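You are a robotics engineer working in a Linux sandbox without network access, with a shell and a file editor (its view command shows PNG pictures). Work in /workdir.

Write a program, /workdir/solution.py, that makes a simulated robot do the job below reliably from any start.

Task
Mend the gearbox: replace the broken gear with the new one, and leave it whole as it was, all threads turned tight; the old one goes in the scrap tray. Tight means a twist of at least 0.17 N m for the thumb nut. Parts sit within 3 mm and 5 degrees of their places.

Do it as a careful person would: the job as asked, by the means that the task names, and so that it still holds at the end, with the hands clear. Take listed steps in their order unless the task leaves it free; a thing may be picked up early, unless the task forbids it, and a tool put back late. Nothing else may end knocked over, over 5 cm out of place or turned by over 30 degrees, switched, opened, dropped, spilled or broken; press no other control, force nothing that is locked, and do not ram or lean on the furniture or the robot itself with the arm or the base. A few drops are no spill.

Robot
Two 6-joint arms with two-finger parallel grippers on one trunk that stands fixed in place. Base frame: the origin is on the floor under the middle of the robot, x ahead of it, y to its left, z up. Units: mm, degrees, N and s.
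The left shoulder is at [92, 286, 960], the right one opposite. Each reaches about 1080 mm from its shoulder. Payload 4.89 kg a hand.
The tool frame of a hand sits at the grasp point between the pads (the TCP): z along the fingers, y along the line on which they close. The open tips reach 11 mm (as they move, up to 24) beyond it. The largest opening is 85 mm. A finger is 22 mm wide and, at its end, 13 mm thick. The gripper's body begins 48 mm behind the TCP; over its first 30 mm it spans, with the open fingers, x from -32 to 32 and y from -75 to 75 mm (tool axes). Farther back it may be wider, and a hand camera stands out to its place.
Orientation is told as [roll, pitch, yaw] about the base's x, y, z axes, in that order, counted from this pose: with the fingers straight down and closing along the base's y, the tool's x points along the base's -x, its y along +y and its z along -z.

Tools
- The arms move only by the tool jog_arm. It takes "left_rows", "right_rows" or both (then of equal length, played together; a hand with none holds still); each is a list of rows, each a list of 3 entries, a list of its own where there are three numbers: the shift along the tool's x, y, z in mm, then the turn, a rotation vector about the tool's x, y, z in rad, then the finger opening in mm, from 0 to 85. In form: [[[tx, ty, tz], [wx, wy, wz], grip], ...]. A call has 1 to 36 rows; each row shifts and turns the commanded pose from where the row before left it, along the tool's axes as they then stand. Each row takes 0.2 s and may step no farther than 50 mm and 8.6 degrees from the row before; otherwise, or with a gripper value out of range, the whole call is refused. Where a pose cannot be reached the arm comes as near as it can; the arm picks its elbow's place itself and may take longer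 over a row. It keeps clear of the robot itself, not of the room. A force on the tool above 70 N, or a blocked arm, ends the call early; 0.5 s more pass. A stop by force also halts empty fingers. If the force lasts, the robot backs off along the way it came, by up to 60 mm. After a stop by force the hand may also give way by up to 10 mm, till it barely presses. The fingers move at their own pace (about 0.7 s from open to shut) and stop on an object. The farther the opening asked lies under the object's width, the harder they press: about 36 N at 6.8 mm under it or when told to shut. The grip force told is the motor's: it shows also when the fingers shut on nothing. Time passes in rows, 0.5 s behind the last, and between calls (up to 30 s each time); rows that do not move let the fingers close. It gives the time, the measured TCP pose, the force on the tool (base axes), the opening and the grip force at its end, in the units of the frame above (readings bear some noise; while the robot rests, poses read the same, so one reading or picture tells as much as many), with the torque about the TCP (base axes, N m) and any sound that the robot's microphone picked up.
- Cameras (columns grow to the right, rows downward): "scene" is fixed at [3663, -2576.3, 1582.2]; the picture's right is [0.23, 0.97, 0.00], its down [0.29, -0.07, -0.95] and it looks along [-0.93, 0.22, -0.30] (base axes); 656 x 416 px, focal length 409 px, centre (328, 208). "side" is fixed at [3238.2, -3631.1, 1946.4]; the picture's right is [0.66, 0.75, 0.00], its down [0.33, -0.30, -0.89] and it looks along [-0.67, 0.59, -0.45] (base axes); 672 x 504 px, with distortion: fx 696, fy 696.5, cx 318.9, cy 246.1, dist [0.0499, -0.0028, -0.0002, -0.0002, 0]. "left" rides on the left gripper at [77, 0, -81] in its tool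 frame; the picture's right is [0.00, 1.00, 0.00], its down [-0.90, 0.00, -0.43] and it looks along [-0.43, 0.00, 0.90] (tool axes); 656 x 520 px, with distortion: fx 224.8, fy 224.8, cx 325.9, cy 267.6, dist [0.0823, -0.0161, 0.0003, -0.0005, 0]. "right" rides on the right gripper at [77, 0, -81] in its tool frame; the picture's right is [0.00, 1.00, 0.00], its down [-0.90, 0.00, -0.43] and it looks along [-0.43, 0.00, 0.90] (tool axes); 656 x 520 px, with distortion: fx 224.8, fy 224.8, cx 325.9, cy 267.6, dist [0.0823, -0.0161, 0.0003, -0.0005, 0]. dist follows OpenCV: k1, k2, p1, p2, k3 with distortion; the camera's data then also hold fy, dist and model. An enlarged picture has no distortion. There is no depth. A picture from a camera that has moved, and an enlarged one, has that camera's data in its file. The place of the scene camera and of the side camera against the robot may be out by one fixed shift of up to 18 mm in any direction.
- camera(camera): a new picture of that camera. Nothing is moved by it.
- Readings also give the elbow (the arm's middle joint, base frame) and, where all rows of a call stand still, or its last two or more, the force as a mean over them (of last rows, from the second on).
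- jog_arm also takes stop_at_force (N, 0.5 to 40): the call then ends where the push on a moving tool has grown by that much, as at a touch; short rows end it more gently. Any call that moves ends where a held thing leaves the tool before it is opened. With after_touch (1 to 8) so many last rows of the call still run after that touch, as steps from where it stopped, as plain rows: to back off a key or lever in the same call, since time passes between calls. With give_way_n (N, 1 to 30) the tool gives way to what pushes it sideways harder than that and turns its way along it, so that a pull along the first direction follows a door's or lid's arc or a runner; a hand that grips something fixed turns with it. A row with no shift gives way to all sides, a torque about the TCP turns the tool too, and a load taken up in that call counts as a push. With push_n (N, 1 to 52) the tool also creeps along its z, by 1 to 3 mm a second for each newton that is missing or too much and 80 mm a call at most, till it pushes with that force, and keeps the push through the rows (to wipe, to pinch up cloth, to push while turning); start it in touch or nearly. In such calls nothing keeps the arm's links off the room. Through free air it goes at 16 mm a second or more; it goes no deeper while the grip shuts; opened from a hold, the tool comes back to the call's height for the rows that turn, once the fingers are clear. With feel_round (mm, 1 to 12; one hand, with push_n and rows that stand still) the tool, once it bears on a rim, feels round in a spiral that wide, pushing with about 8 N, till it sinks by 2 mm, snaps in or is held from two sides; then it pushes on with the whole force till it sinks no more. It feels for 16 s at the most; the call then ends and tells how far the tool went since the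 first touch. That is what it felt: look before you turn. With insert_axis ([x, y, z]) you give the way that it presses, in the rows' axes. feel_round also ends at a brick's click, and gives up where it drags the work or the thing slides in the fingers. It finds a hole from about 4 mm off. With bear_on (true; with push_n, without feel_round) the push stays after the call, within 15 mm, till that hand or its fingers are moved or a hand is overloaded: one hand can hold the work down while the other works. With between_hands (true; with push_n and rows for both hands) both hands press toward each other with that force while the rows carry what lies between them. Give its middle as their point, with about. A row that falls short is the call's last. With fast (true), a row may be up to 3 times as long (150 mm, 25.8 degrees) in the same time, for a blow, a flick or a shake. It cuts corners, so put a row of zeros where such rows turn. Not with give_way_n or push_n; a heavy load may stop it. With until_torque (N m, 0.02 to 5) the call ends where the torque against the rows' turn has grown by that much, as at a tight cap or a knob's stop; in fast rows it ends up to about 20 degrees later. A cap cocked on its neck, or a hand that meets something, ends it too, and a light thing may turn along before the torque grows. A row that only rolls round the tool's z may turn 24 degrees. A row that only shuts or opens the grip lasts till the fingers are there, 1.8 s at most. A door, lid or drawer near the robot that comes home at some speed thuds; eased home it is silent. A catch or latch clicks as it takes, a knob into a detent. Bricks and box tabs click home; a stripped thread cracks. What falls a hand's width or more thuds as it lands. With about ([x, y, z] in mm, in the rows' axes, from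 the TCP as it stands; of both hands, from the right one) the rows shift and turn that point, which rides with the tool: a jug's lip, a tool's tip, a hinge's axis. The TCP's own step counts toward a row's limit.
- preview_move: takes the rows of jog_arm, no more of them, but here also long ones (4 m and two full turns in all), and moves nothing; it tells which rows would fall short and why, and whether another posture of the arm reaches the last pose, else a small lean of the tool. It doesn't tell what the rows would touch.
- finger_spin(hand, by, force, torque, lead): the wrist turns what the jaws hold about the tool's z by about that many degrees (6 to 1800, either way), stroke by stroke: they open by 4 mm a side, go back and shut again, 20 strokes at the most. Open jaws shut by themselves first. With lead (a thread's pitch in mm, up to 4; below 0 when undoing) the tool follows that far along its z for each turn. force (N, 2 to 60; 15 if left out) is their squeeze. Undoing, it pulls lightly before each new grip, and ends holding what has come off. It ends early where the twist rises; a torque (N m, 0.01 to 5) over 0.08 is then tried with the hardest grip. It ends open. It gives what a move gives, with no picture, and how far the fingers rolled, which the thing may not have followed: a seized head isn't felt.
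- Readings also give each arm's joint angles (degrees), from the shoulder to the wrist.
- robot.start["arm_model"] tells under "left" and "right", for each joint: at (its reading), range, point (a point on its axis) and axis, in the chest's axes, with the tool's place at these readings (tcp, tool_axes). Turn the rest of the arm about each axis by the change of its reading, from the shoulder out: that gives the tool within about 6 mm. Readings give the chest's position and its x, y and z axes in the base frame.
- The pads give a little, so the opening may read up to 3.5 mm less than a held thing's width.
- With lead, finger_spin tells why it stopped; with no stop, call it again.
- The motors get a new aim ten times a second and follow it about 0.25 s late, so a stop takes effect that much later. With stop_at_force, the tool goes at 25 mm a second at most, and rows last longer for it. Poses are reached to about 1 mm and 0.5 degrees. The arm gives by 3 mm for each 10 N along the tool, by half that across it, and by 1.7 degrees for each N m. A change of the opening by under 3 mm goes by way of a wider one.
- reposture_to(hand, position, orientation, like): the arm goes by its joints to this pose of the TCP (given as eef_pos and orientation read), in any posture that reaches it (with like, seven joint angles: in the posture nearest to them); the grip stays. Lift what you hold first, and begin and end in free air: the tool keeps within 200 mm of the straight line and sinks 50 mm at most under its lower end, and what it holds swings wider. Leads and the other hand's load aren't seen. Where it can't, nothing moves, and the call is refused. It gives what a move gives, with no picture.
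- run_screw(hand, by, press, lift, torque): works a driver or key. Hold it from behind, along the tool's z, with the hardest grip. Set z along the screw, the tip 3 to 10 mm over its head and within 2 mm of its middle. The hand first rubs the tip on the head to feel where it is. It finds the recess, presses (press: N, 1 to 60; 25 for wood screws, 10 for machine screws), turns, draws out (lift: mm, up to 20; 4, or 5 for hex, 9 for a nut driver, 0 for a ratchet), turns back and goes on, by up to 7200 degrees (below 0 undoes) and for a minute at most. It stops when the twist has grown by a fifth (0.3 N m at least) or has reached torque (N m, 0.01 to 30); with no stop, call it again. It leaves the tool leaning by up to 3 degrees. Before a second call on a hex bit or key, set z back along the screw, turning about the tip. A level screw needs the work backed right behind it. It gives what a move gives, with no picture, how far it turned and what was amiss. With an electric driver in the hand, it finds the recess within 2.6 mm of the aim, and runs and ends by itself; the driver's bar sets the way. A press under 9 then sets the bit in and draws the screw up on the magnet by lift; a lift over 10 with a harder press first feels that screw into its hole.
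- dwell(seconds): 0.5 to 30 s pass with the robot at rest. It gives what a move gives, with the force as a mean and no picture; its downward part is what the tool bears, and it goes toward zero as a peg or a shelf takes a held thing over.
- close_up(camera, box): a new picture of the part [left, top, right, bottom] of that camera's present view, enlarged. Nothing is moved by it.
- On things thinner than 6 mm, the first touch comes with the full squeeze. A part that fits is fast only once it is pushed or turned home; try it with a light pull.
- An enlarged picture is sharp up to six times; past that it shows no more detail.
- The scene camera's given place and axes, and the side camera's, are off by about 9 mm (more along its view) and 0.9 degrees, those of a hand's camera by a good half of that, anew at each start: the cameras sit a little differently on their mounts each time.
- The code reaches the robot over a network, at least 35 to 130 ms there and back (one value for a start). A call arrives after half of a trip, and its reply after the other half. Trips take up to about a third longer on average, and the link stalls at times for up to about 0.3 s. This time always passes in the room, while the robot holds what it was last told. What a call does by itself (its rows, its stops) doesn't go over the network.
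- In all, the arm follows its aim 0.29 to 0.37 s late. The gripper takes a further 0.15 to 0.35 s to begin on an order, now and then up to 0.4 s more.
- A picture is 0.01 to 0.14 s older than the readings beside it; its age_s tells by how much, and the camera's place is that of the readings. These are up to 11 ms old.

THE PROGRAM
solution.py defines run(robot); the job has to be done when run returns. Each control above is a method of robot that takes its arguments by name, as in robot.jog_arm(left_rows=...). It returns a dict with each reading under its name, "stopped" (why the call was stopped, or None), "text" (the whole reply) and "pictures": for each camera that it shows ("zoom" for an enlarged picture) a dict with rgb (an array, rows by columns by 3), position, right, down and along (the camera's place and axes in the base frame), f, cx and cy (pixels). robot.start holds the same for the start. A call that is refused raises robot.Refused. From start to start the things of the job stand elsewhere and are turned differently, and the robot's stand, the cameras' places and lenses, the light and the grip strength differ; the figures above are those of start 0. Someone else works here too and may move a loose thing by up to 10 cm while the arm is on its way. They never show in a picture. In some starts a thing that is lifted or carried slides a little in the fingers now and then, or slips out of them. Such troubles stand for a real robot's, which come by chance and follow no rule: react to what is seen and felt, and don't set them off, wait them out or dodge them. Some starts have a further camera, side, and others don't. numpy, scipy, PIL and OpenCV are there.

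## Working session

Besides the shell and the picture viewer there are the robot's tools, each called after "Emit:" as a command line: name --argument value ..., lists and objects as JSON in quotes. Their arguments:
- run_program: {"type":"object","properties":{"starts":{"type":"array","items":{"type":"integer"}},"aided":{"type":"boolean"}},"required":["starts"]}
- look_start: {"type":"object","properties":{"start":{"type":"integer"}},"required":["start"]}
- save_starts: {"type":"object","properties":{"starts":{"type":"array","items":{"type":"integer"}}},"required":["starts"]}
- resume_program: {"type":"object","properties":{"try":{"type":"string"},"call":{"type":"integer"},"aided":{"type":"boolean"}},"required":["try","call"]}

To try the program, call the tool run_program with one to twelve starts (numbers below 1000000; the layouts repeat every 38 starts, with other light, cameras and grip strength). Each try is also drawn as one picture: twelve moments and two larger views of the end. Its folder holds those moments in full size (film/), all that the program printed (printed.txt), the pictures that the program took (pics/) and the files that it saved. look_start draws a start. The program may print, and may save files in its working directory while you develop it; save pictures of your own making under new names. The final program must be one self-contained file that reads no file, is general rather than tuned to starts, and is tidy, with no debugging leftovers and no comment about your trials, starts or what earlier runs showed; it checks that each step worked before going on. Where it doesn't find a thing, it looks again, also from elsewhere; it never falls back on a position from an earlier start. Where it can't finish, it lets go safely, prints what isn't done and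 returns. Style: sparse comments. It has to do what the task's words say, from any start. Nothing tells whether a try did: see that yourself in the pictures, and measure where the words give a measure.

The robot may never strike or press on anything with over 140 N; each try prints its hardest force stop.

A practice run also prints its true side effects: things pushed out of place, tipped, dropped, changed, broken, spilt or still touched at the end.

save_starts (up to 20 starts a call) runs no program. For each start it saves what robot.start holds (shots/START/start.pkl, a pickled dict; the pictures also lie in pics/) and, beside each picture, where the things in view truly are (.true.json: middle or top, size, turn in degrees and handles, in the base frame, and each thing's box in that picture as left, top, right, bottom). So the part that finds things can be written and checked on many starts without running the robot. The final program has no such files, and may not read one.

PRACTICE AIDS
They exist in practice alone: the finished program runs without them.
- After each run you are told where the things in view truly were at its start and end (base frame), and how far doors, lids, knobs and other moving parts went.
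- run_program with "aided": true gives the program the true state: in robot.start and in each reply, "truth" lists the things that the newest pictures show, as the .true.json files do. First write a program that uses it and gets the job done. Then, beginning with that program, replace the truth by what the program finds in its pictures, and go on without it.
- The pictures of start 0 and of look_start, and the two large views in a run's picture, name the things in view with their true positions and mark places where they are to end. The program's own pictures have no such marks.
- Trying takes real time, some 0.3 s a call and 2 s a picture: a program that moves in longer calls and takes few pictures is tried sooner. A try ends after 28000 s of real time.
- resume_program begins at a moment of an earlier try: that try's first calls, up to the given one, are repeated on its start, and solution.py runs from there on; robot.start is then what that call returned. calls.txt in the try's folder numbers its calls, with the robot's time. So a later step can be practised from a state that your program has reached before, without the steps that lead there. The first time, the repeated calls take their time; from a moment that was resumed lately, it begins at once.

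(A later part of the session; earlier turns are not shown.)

View /workdir/v/a.png

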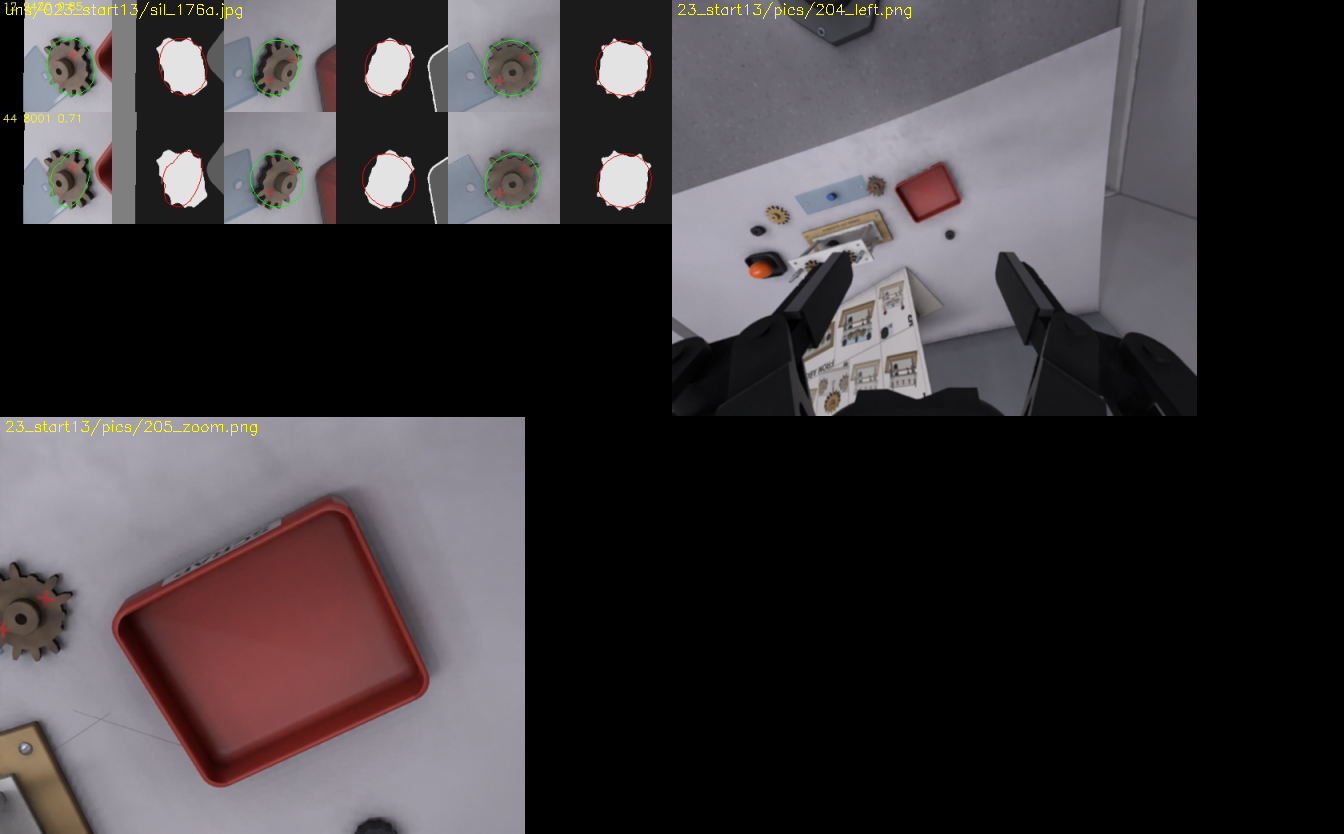

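Emit:
run_program --starts '[44,45,51,52,55,56,57,59,60,61,62,63]'

```text
start 44: the program ran to its end; ended at 1134 s after 214 calls; force stops 0; side effects: none; picture: runs/024_start44/film.png
truly, at the start (base frame, mm): small gear middle [840.0, -114.0, 842.0], turned -72.0 degrees; small gear middle [840.0, -187.0, 842.0], turned -72.0 degrees; new gear middle [727.0, -127.0, 747.0], turned -101.0 degrees; gear cover middle [840.0, -150.0, 860.0], turned -90.0 degrees; thumb nut middle [840.0, -82.0, 862.0], turned -90.0 degrees; thumb nut middle [840.0, -218.0, 862.0], turned -90.0 degrees; broken gear middle [840.0, -150.0, 842.0], turned -90.0 degrees; scrap top [877.0, 141.0, 744.0], turned -102.0 degrees
truly, at the end (base frame, mm): small gear middle [840.0, -114.0, 842.0], turned -72.0 degrees; small gear middle [840.0, -187.0, 842.0], turned -72.0 degrees; new gear middle [840.0, -150.0, 842.0], turned -13.0 degrees; gear cover middle [841.0, -150.0, 860.0], turned -90.0 degrees; thumb nut middle [840.0, -82.0, 862.0], turned -143.0 degrees; thumb nut middle [840.0, -218.0, 862.0], turned -116.0 degrees; broken gear middle [876.0, 137.0, 751.0], turned -150.0 degrees; scrap top [876.0, 141.0, 744.0], turned -102.0 degrees
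Mishap: the cover was not taken: the fingers missed it
The gearbox is mended.

start 45: the program ran to its end; ended at 1081 s after 180 calls; force stops 0; side effects: none; picture: runs/024_start45/film.png
truly, at the start (base frame, mm): small gear middle [790.0, 36.0, 842.0], turned -72.0 degrees; small gear middle [790.0, -37.0, 842.0], turned -72.0 degrees; new gear middle [752.0, -170.0, 747.0], turned -177.0 degrees; gear cover middle [790.0, 0.0, 860.0], turned -90.0 degrees; thumb nut middle [790.0, 68.0, 862.0], turned -90.0 degrees; thumb nut middle [790.0, -68.0, 862.0], turned -90.0 degrees; broken gear middle [790.0, 0.0, 842.0], turned -90.0 degrees; scrap top [747.0, 183.0, 744.0], turned -91.0 degrees; orange ball middle [747.0, -378.0, 765.0], turned 169.0 degrees; ball dish middle [747.0, -378.0, 749.0], turned -94.0 degrees; scrap tray middle [747.0, 183.0, 754.0], turned -91.0 degrees
truly, at the end (base frame, mm): small gear middle [790.0, 36.0, 842.0], turned -72.0 degrees; small gear middle [790.0, -37.0, 842.0], turned -72.0 degrees; new gear middle [790.0, 0.0, 842.0], turned -167.0 degrees; gear cover middle [790.0, 0.0, 860.0], turned -90.0 degrees; thumb nut middle [790.0, 68.0, 862.0], turned -149.0 degrees; thumb nut middle [790.0, -68.0, 862.0], turned -89.0 degrees; broken gear middle [748.0, 183.0, 751.0], turned -158.0 degrees; scrap top [747.0, 183.0, 744.0], turned -91.0 degrees
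Mishap: the cover slipped out of the fingers
The gearbox is mended.

start 51: the program ran to its end; ended at 1079 s after 170 calls; force stops 0; side effects: none; picture: runs/024_start51/film.png
truly, at the start (base frame, mm): small gear middle [840.0, -13.0, 842.0], turned -72.0 degrees; small gear middle [840.0, -87.0, 842.0], turned -72.0 degrees; new gear middle [735.0, -173.0, 747.0], turned -83.0 degrees; gear cover middle [840.0, -50.0, 860.0], turned -90.0 degrees; thumb nut middle [840.0, -118.0, 862.0], turned -90.0 degrees; broken gear middle [840.0, -50.0, 842.0], turned -90.0 degrees; scrap top [789.0, 176.0, 744.0], turned -81.0 degrees
truly, at the end (base frame, mm): small gear middle [840.0, -13.0, 842.0], turned -72.0 degrees; small gear middle [840.0, -87.0, 842.0], turned -72.0 degrees; new gear middle [840.0, -50.0, 842.0], turned 13.0 degrees; gear cover middle [839.0, -50.0, 860.0], turned -90.0 degrees; thumb nut middle [840.0, 18.0, 862.0], turned 41.0 degrees; thumb nut middle [840.0, -118.0, 862.0], turned -84.0 degrees; broken gear middle [791.0, 179.0, 751.0], turned -150.0 degrees; scrap top [789.0, 176.0, 744.0], turned -81.0 degrees
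The gearbox is mended.

start 52: the program ran to its end; ended at 1269 s after 263 calls; force stops 0; side effects: none; picture: runs/024_start52/film.png
truly, at the start (base frame, mm): small gear middle [790.0, -14.0, 842.0], turned -72.0 degrees; small gear middle [790.0, -87.0, 842.0], turned -72.0 degrees; new gear middle [894.0, -247.0, 747.0], turned 131.0 degrees; gear cover middle [790.0, -50.0, 860.0], turned -90.0 degrees; thumb nut middle [790.0, 18.0, 862.0], turned -90.0 degrees; thumb nut middle [790.0, -118.0, 862.0], turned -90.0 degrees; broken gear middle [790.0, -50.0, 842.0], turned -90.0 degrees; scrap top [835.0, 237.0, 744.0], turned -76.0 degrees; orange ball middle [756.0, -294.0, 765.0], turned -179.0 degrees; ball dish middle [756.0, -294.0, 749.0], turned -83.0 degrees; scrap tray middle [835.0, 237.0, 754.0], turned -76.0 degrees
truly, at the end (base frame, mm): small gear middle [790.0, -14.0, 842.0], turned -72.0 degrees; small gear middle [790.0, -87.0, 842.0], turned -72.0 degrees; new gear middle [790.0, -51.0, 842.0], turned 142.0 degrees; gear cover middle [789.0, -51.0, 860.0], turned -90.0 degrees; thumb nut middle [790.0, 18.0, 862.0], turned -119.0 degrees; thumb nut middle [790.0, -118.0, 862.0], turned -117.0 degrees; broken gear middle [838.0, 236.0, 751.0], turned 0.0 degrees; scrap top [835.0, 237.0, 744.0], turned -76.0 degrees
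The gearbox is mended.

start 55: the program ran to its end; ended at 1043 s after 170 calls; force stops 0; side effects: none; picture: runs/024_start55/film.png
truly, at the start (base frame, mm): small gear middle [790.0, 37.0, 842.0], turned -72.0 degrees; small gear middle [790.0, -37.0, 842.0], turned -72.0 degrees; new gear middle [878.0, -167.0, 747.0], turned -11.0 degrees; gear cover middle [790.0, 0.0, 860.0], turned -90.0 degrees; thumb nut middle [790.0, 68.0, 862.0], turned -90.0 degrees; thumb nut middle [790.0, -68.0, 862.0], turned -90.0 degrees; broken gear middle [790.0, 0.0, 842.0], turned -90.0 degrees; scrap top [834.0, 241.0, 744.0], turned -77.0 degrees
truly, at the end (base frame, mm): small gear middle [790.0, 37.0, 842.0], turned -72.0 degrees; small gear middle [790.0, -37.0, 842.0], turned -72.0 degrees; new gear middle [790.0, 0.0, 842.0], turned 39.0 degrees; gear cover middle [790.0, -1.0, 860.0], turned -90.0 degrees; thumb nut middle [790.0, 68.0, 862.0], turned -90.0 degrees; thumb nut middle [790.0, -68.0, 862.0], turned -63.0 degrees; broken gear middle [834.0, 240.0, 751.0], turned 1.0 degrees; scrap top [834.0, 241.0, 744.0], turned -77.0 degrees
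The gearbox is mended.

start 56: the program ran to its end; ended at 1041 s after 172 calls; force stops 0; side effects: none; picture: runs/024_start56/film.png
truly, at the start (base frame, mm): small gear middle [840.0, -14.0, 842.0], turned -72.0 degrees; small gear middle [840.0, -87.0, 842.0], turned -72.0 degrees; new gear middle [726.0, -100.0, 747.0], turned 39.0 degrees; gear cover middle [840.0, -50.0, 860.0], turned -90.0 degrees; thumb nut middle [840.0, 18.0, 862.0], turned -90.0 degrees; thumb nut middle [840.0, -118.0, 862.0], turned -90.0 degrees; broken gear middle [840.0, -50.0, 842.0], turned -90.0 degrees; scrap top [772.0, 136.0, 744.0], turned -55.0 degrees; scrap tray middle [772.0, 136.0, 754.0], turned -55.0 degrees; orange ball middle [898.0, -374.0, 765.0], turned -160.0 degrees; ball dish middle [898.0, -374.0, 749.0], turned -63.0 degrees
truly, at the end (base frame, mm): small gear middle [840.0, -14.0, 842.0], turned -72.0 degrees; small gear middle [840.0, -87.0, 842.0], turned -72.0 degrees; new gear middle [840.0, -50.0, 842.0], turned 116.0 degrees; gear cover middle [840.0, -51.0, 860.0], turned -90.0 degrees; thumb nut middle [840.0, 18.0, 862.0], turned -150.0 degrees; thumb nut middle [840.0, -118.0, 862.0], turned -148.0 degrees; broken gear middle [774.0, 138.0, 751.0], turned -150.0 degrees; scrap top [772.0, 136.0, 744.0], turned -55.0 degrees
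The gearbox is mended.

start 57: the program ran to its end; ended at 1073 s after 181 calls; force stops 0; side effects: none; picture: runs/024_start57/film.png
truly, at the start (base frame, mm): small gear middle [790.0, -137.0, 842.0], turned -72.0 degrees; new gear middle [770.0, -245.0, 747.0], turned -101.0 degrees; gear cover middle [790.0, -100.0, 860.0], turned -90.0 degrees; thumb nut middle [790.0, -168.0, 862.0], turned -90.0 degrees; broken gear middle [790.0, -100.0, 842.0], turned -90.0 degrees; scrap top [916.0, 119.0, 744.0], turned -79.0 degrees
truly, at the end (base frame, mm): small gear middle [790.0, -64.0, 842.0], turned -72.0 degrees; small gear middle [790.0, -137.0, 842.0], turned -72.0 degrees; new gear middle [790.0, -100.0, 842.0], turned -116.0 degrees; gear cover middle [790.0, -100.0, 860.0], turned -90.0 degrees; thumb nut middle [790.0, -32.0, 862.0], turned -151.0 degrees; thumb nut middle [790.0, -168.0, 862.0], turned -118.0 degrees; broken gear middle [910.0, 117.0, 751.0], turned -151.0 degrees; scrap top [916.0, 119.0, 744.0], turned -79.0 degrees
The gearbox is mended.

start 59: the program ran to its end; ended at 1095 s after 182 calls; force stops 0; side effects: none; picture: runs/024_start59/film.png
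truly, at the start (base frame, mm): small gear middle [790.0, -64.0, 842.0], turned -72.0 degrees; small gear middle [790.0, -137.0, 842.0], turned -72.0 degrees; new gear middle [708.0, -264.0, 747.0], turned 173.0 degrees; gear cover middle [790.0, -100.0, 860.0], turned -90.0 degrees; thumb nut middle [790.0, -32.0, 862.0], turned -90.0 degrees; thumb nut middle [790.0, -168.0, 862.0], turned -90.0 degrees; broken gear middle [790.0, -100.0, 842.0], turned -90.0 degrees; scrap top [780.0, 92.0, 744.0], turned -98.0 degrees; orange ball middle [832.0, -451.0, 765.0], turned 167.0 degrees; ball dish middle [832.0, -451.0, 749.0], turned -96.0 degrees; scrap tray middle [780.0, 92.0, 754.0], turned -98.0 degrees
truly, at the end (base frame, mm): small gear middle [790.0, -64.0, 842.0], turned -72.0 degrees; small gear middle [790.0, -137.0, 842.0], turned -72.0 degrees; new gear middle [790.0, -100.0, 842.0], turned -116.0 degrees; gear cover middle [790.0, -100.0, 860.0], turned -91.0 degrees; thumb nut middle [790.0, -32.0, 862.0], turned -148.0 degrees; thumb nut middle [790.0, -168.0, 862.0], turned 178.0 degrees; broken gear middle [782.0, 91.0, 751.0], turned 150.0 degrees; scrap top [780.0, 92.0, 744.0], turned -98.0 degrees
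Mishap: the thumb nut was not taken: the arm fell short
The gearbox is mended.

start 60: the program ran to its end; ended at 1020 s after 167 calls; force stops 0; side effects: none; picture: runs/024_start60/film.png
truly, at the start (base frame, mm): small gear middle [840.0, 86.0, 842.0], turned -72.0 degrees; small gear middle [840.0, 13.0, 842.0], turned -72.0 degrees; new gear middle [692.0, 210.0, 747.0], turned -165.0 degrees; gear cover middle [840.0, 50.0, 860.0], turned -90.0 degrees; thumb nut middle [840.0, 118.0, 862.0], turned -90.0 degrees; thumb nut middle [840.0, -18.0, 862.0], turned -90.0 degrees; broken gear middle [840.0, 50.0, 842.0], turned -90.0 degrees; scrap top [946.0, 351.0, 744.0], turned -122.0 degrees; orange ball middle [882.0, -276.0, 765.0], turned 172.0 degrees; ball dish middle [882.0, -276.0, 749.0], turned -92.0 degrees; scrap tray middle [946.0, 351.0, 754.0], turned -122.0 degrees
truly, at the end (base frame, mm): small gear middle [840.0, 86.0, 842.0], turned -72.0 degrees; small gear middle [840.0, 13.0, 842.0], turned -72.0 degrees; new gear middle [840.0, 49.0, 842.0], turned 115.0 degrees; gear cover middle [839.0, 49.0, 860.0], turned -90.0 degrees; thumb nut middle [840.0, 118.0, 862.0], turned -120.0 degrees; thumb nut middle [840.0, -18.0, 862.0], turned -119.0 degrees; broken gear middle [947.0, 352.0, 751.0], turned 0.0 degrees; scrap top [946.0, 351.0, 744.0], turned -122.0 degrees
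The gearbox is mended.

start 61: the program ran to its end; ended at 1079 s after 171 calls; force stops 0; side effects: none; picture: runs/024_start61/film.png
truly, at the start (base frame, mm): small gear middle [790.0, 36.0, 842.0], turned -72.0 degrees; small gear middle [790.0, -37.0, 842.0], turned -72.0 degrees; new gear middle [883.0, -201.0, 747.0], turned 0.0 degrees; gear cover middle [790.0, 0.0, 860.0], turned -90.0 degrees; thumb nut middle [790.0, 68.0, 862.0], turned -90.0 degrees; thumb nut middle [790.0, -68.0, 862.0], turned -90.0 degrees; broken gear middle [790.0, 0.0, 842.0], turned -90.0 degrees; scrap top [814.0, 226.0, 744.0], turned -108.0 degrees; orange ball middle [748.0, -270.0, 765.0], turned -172.0 degrees; ball dish middle [748.0, -270.0, 749.0], turned -75.0 degrees; scrap tray middle [814.0, 226.0, 754.0], turned -108.0 degrees
truly, at the end (base frame, mm): small gear middle [790.0, 36.0, 842.0], turned -72.0 degrees; small gear middle [790.0, -37.0, 842.0], turned -72.0 degrees; new gear middle [790.0, 0.0, 842.0], turned 90.0 degrees; gear cover middle [790.0, 0.0, 860.0], turned -90.0 degrees; thumb nut middle [790.0, 68.0, 862.0], turned -179.0 degrees; thumb nut middle [790.0, -68.0, 862.0], turned -88.0 degrees; broken gear middle [819.0, 223.0, 751.0], turned -179.0 degrees; scrap top [814.0, 226.0, 744.0], turned -108.0 degrees
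The gearbox is mended.

start 62: the program ran to its end; ended at 1105 s after 184 calls; force stops 0; side effects: none; picture: runs/024_start62/film.png
truly, at the start (base frame, mm): small gear middle [790.0, 86.0, 842.0], turned -72.0 degrees; small gear middle [790.0, 13.0, 842.0], turned -72.0 degrees; new gear middle [707.0, 22.0, 747.0], turned -111.0 degrees; gear cover middle [790.0, 50.0, 860.0], turned -90.0 degrees; thumb nut middle [790.0, 118.0, 862.0], turned -90.0 degrees; thumb nut middle [790.0, -18.0, 862.0], turned -90.0 degrees; broken gear middle [790.0, 50.0, 842.0], turned -90.0 degrees; scrap top [769.0, 289.0, 744.0], turned -121.0 degrees; orange ball middle [808.0, -231.0, 765.0], turned -162.0 degrees; ball dish middle [808.0, -231.0, 749.0], turned -65.0 degrees
truly, at the end (base frame, mm): small gear middle [790.0, 86.0, 842.0], turned -72.0 degrees; small gear middle [790.0, 13.0, 842.0], turned -72.0 degrees; new gear middle [790.0, 49.0, 842.0], turned 167.0 degrees; gear cover middle [791.0, 50.0, 860.0], turned -90.0 degrees; thumb nut middle [790.0, 118.0, 862.0], turned -115.0 degrees; thumb nut middle [790.0, -18.0, 862.0], turned -116.0 degrees; broken gear middle [767.0, 285.0, 751.0], turned -149.0 degrees; scrap top [767.0, 289.0, 744.0], turned -121.0 degrees
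Mishap: the thumb nut was not taken: the arm fell short
The gearbox is mended.

start 63: the program ran to its end; ended at 1048 s after 168 calls; force stops 0; side effects: none; picture: runs/024_start63/film.png
truly, at the start (base frame, mm): small gear middle [840.0, -14.0, 842.0], turned -72.0 degrees; small gear middle [840.0, -87.0, 842.0], turned -72.0 degrees; new gear middle [736.0, -171.0, 747.0], turned -12.0 degrees; gear cover middle [840.0, -50.0, 860.0], turned -90.0 degrees; thumb nut middle [840.0, 18.0, 862.0], turned -90.0 degrees; thumb nut middle [840.0, -118.0, 862.0], turned -90.0 degrees; broken gear middle [840.0, -50.0, 842.0], turned -90.0 degrees; scrap top [891.0, 140.0, 744.0], turned -96.0 degrees
truly, at the end (base frame, mm): small gear middle [840.0, -14.0, 842.0], turned -72.0 degrees; small gear middle [840.0, -87.0, 842.0], turned -72.0 degrees; new gear middle [840.0, -51.0, 842.0], turned 64.0 degrees; gear cover middle [840.0, -50.0, 860.0], turned -90.0 degrees; thumb nut middle [840.0, 18.0, 862.0], turned -123.0 degrees; thumb nut middle [840.0, -118.0, 862.0], turned -151.0 degrees; broken gear middle [893.0, 138.0, 751.0], turned -150.0 degrees; scrap top [890.0, 139.0, 744.0], turned -96.0 degrees
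The gearbox is mended.
```

```bash
cd /workdir; for s in 44 52 59 62; do echo == $s; python lr.py 024_start$s 37 9999 MISHAP,examined,Traceback,===,spot | sed 's/axis \[[^]]*\]//; s/sunk [0-9.]* //' | cut -c1-110 | tr '\n' ';'; echo; done; for d in runs/024_start*; do grep -h "rolled [0-9]" $d/log.txt | grep -v finger_spin | awk '{printf "%s ", $3}'; done; echo; grep -h "rose to the torque" runs/024_start63/log.txt | cut -c1-600
```

```text
== 44
[37] === STEP 0 ;[55] === STEP 1 ;[71] === STEP 2 ;[84] === STEP 3 ;[107] examined broken gear astray [876.26 137.4 750.28]  2.38 -147.88 ;[110] === STEP 4 ;[127] === STEP 5 ;[133] MISHAP the cover was not taken: the fingers missed it ;[161] examined cover bench [ 779.11 -312.02 750.95]  0.92 -0.73 ;[175] === STEP 6 ;[193] === STEP 7 ;[211] === STEP 8 ;
== 52
[37] === STEP 0 ;[61] examined thumb nut bench [760.46 105.33 747.92]  0.42 -13.80 ;[61] === STEP 1 ;[78] === STEP 2 ;[91] === STEP 3 ;[106] === STEP 4 ;[193] examined new gear bench [ 895.25 -248. 744.52]  2.10 36.51 ;[207] === STEP 5 ;[221] === STEP 6 ;[241] === STEP 7 ;[260] === STEP 8 ;
== 59
[37] === STEP 0 ;[54] === STEP 1 ;[70] === STEP 2 ;[83] === STEP 3 ;[97] === STEP 4 ;[113] === STEP 5 ;[127] === STEP 6 ;[147] === STEP 7 ;[151] MISHAP the thumb nut was not taken: the arm fell short ;[161] examined thumb nut bench [ 789.8 -269.26 748.27]  1.39 164.60 ;[179] === STEP 8 ;
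== 62
[52] === STEP 1 ;[70] === STEP 2 ;[84] === STEP 3 ;[99] === STEP 4 ;[117] === STEP 5 ;[131] === STEP 6 ;[134] MISHAP the thumb nut was not taken: the arm fell short ;[144] examined thumb nut bench [701.31 193.55 747.85]  1.90 -5.48 ;[162] === STEP 7 ;[181] === STEP 8 ;
2182.00 2177.00 2192.00 2172.00 2141.00 2177.00 2186.00 2172.00 2178.00 2188.00 2200.00 2178.00 2186.00 2197.00 2170.00 2191.00 2180.00 2165.00 2179.00 2169.00 2241.00 2189.00 2189.00 2189.00 
[144]     837.50 finger_spin {'hand': 'left', 'by': 1800, 'lead': 1.0, 'force': 15, 'torque': 0.34} l [840.1, 17.9, 885.8] [-0.7, 0.1, -7.4] F[1.1, 0.2, -0.5] M[0.01, -0.01, -0.01] w36.7 g0.0 ['fingers rolled: 249.0', 'strokes: 4', 'stopped: the twist at the wrist rose to the torque asked for']
[163]     1039.70 finger_spin {'hand': 'right', 'by': 1800, 'lead': 1.0, 'force': 15, 'torque': 0.34} r [839.9, -118.2, 879.3] [-0.3, -0.4, 28.0] F[-0.4, -0.2, 1.0] M[0.0, 0.01, 0.0] w36.3 g0.0 ['fingers rolled: 249.0', 'strokes: 4', 'stopped: the twist at the wrist rose to the torque asked for']
```

```bash
cd /workdir && ls && wc -l src/*.py && cat build.py && cat lr.py lg.py
```

```text
G.pkl
an1.py
an2.py
build.py
col1.py
dev.py
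ed.py
ex.py
ex2.py
ex3.py
ex4.py
ex5.py
ex6.py
ex7.py
he.pkl
kin.py
lg.py
lib0.py
lib1.py
lib2.py
lr.py
mont.py
pics
pk.py
rot.py
runs
shots
solution.py
src
src_016
src_020
start0
summ.py
t1.py
t2.py
t3.py
t4.py
t5.py
t6.py
t7.py
tr1.py
v
v1.py
x1.py
x2.py
x3.py
x4.py
  382 src/a_vision.py
  216 src/b_shapes.py
   90 src/c_bench.py
  232 src/d_hand.py
  234 src/e_job.py
  251 src/f_handling.py
  155 src/g_job.py
  135 src/z_dev.py
 1695 total
import sys,glob,re
final='final' in sys.argv
s=''.join(open(f).read() for f in sorted(glob.glob('src/[a-y]_*.py')))
if final: s=''.join(l for l in s.splitlines(True) if not l.rstrip().endswith('# dev'))
else: s+=open('src/z_dev.py').read()
for a in sys.argv[1:]:
    if a.endswith('.py'): s+=open(a).read()
open('solution.py','w').write(s); compile(s,'solution.py','exec'); print(len(s.splitlines()),'lines')
import sys,re
# recovery digest: lr.py RUN [lo hi]
run=sys.argv[1]; lo=int(sys.argv[2]) if len(sys.argv)>2 else 0; hi=int(sys.argv[3]) if len(sys.argv)>3 else 10**9
keys=sys.argv[4].split(',') if len(sys.argv)>4 else ['MISHAP','STEP','examined','grasp','parking','Traceback','Error']
import os
truth={int(re.match(r'\[(\d+)\]',l).group(1)):l for l in open(f'runs/{run}/truth.txt')} if os.path.exists(f'runs/{run}/truth.txt') else {}
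for l in open(f'runs/{run}/log.txt'):
    m=re.match(r'\[(\d+)\] (\S.*)',l)
    if not m:
        if not l.startswith('['): print(l.rstrip()[:200])
        continue
    k=int(m.group(1))
    if lo<=k<=hi and any(x in m.group(2)[:12] for x in keys):
        s=re.sub(r'(\d+\.\d)\d',r'\1',re.sub(r'\s+',' ',l)) if 'axis' not in l and 'silh' not in l and 'anchor' not in l else re.sub(r'\s+',' ',l)
        if 'examined' in l or 'anchor' in l:
            n=[n for n in ('thumb nut','cover','new gear','broken gear') if n in l][0]
            p=[float(x) for x in re.search(r'\[([^\]]*)\]',m.group(2)).group(1).split()]
            c=re.findall(n+r' \[([^\]]*)\] (\S+) (\d+)',truth.get(k,''))
            if c:
                c=min(c,key=lambda c:sum((a-b)**2 for a,b in zip(eval(c[0]),p))); s+=f" TRUE {c[0].replace('.0','')} t{c[2]}"
        print(s[:230])
import sys,re
run=sys.argv[1]; lo=int(sys.argv[2]) if len(sys.argv)>2 else 0; hi=int(sys.argv[3]) if len(sys.argv)>3 else 10**9
mode=sys.argv[4] if len(sys.argv)>4 else 'n'
for l in open(f'runs/{run}/log.txt'):
    m=re.match(r'\[(\d+)\]',l); k=int(m.group(1)) if m else lo
    if not lo<=k<=hi: continue
    call=l.split(']',1)[-1].startswith('    ')
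    if call and ('close_up' in l or ' camera ' in l): continue
    if call and mode=='n' and not ('finger_spin' in l or "['" in l): continue
    l=re.sub(r'\s+',' ',l).replace("'",'').replace('_rows','').replace('jog_arm ','').replace('stop_at_force','saf')
    if mode!='f': l=re.sub(r' M\[[^\]]*\]','',l)
    print(l[:420])
```

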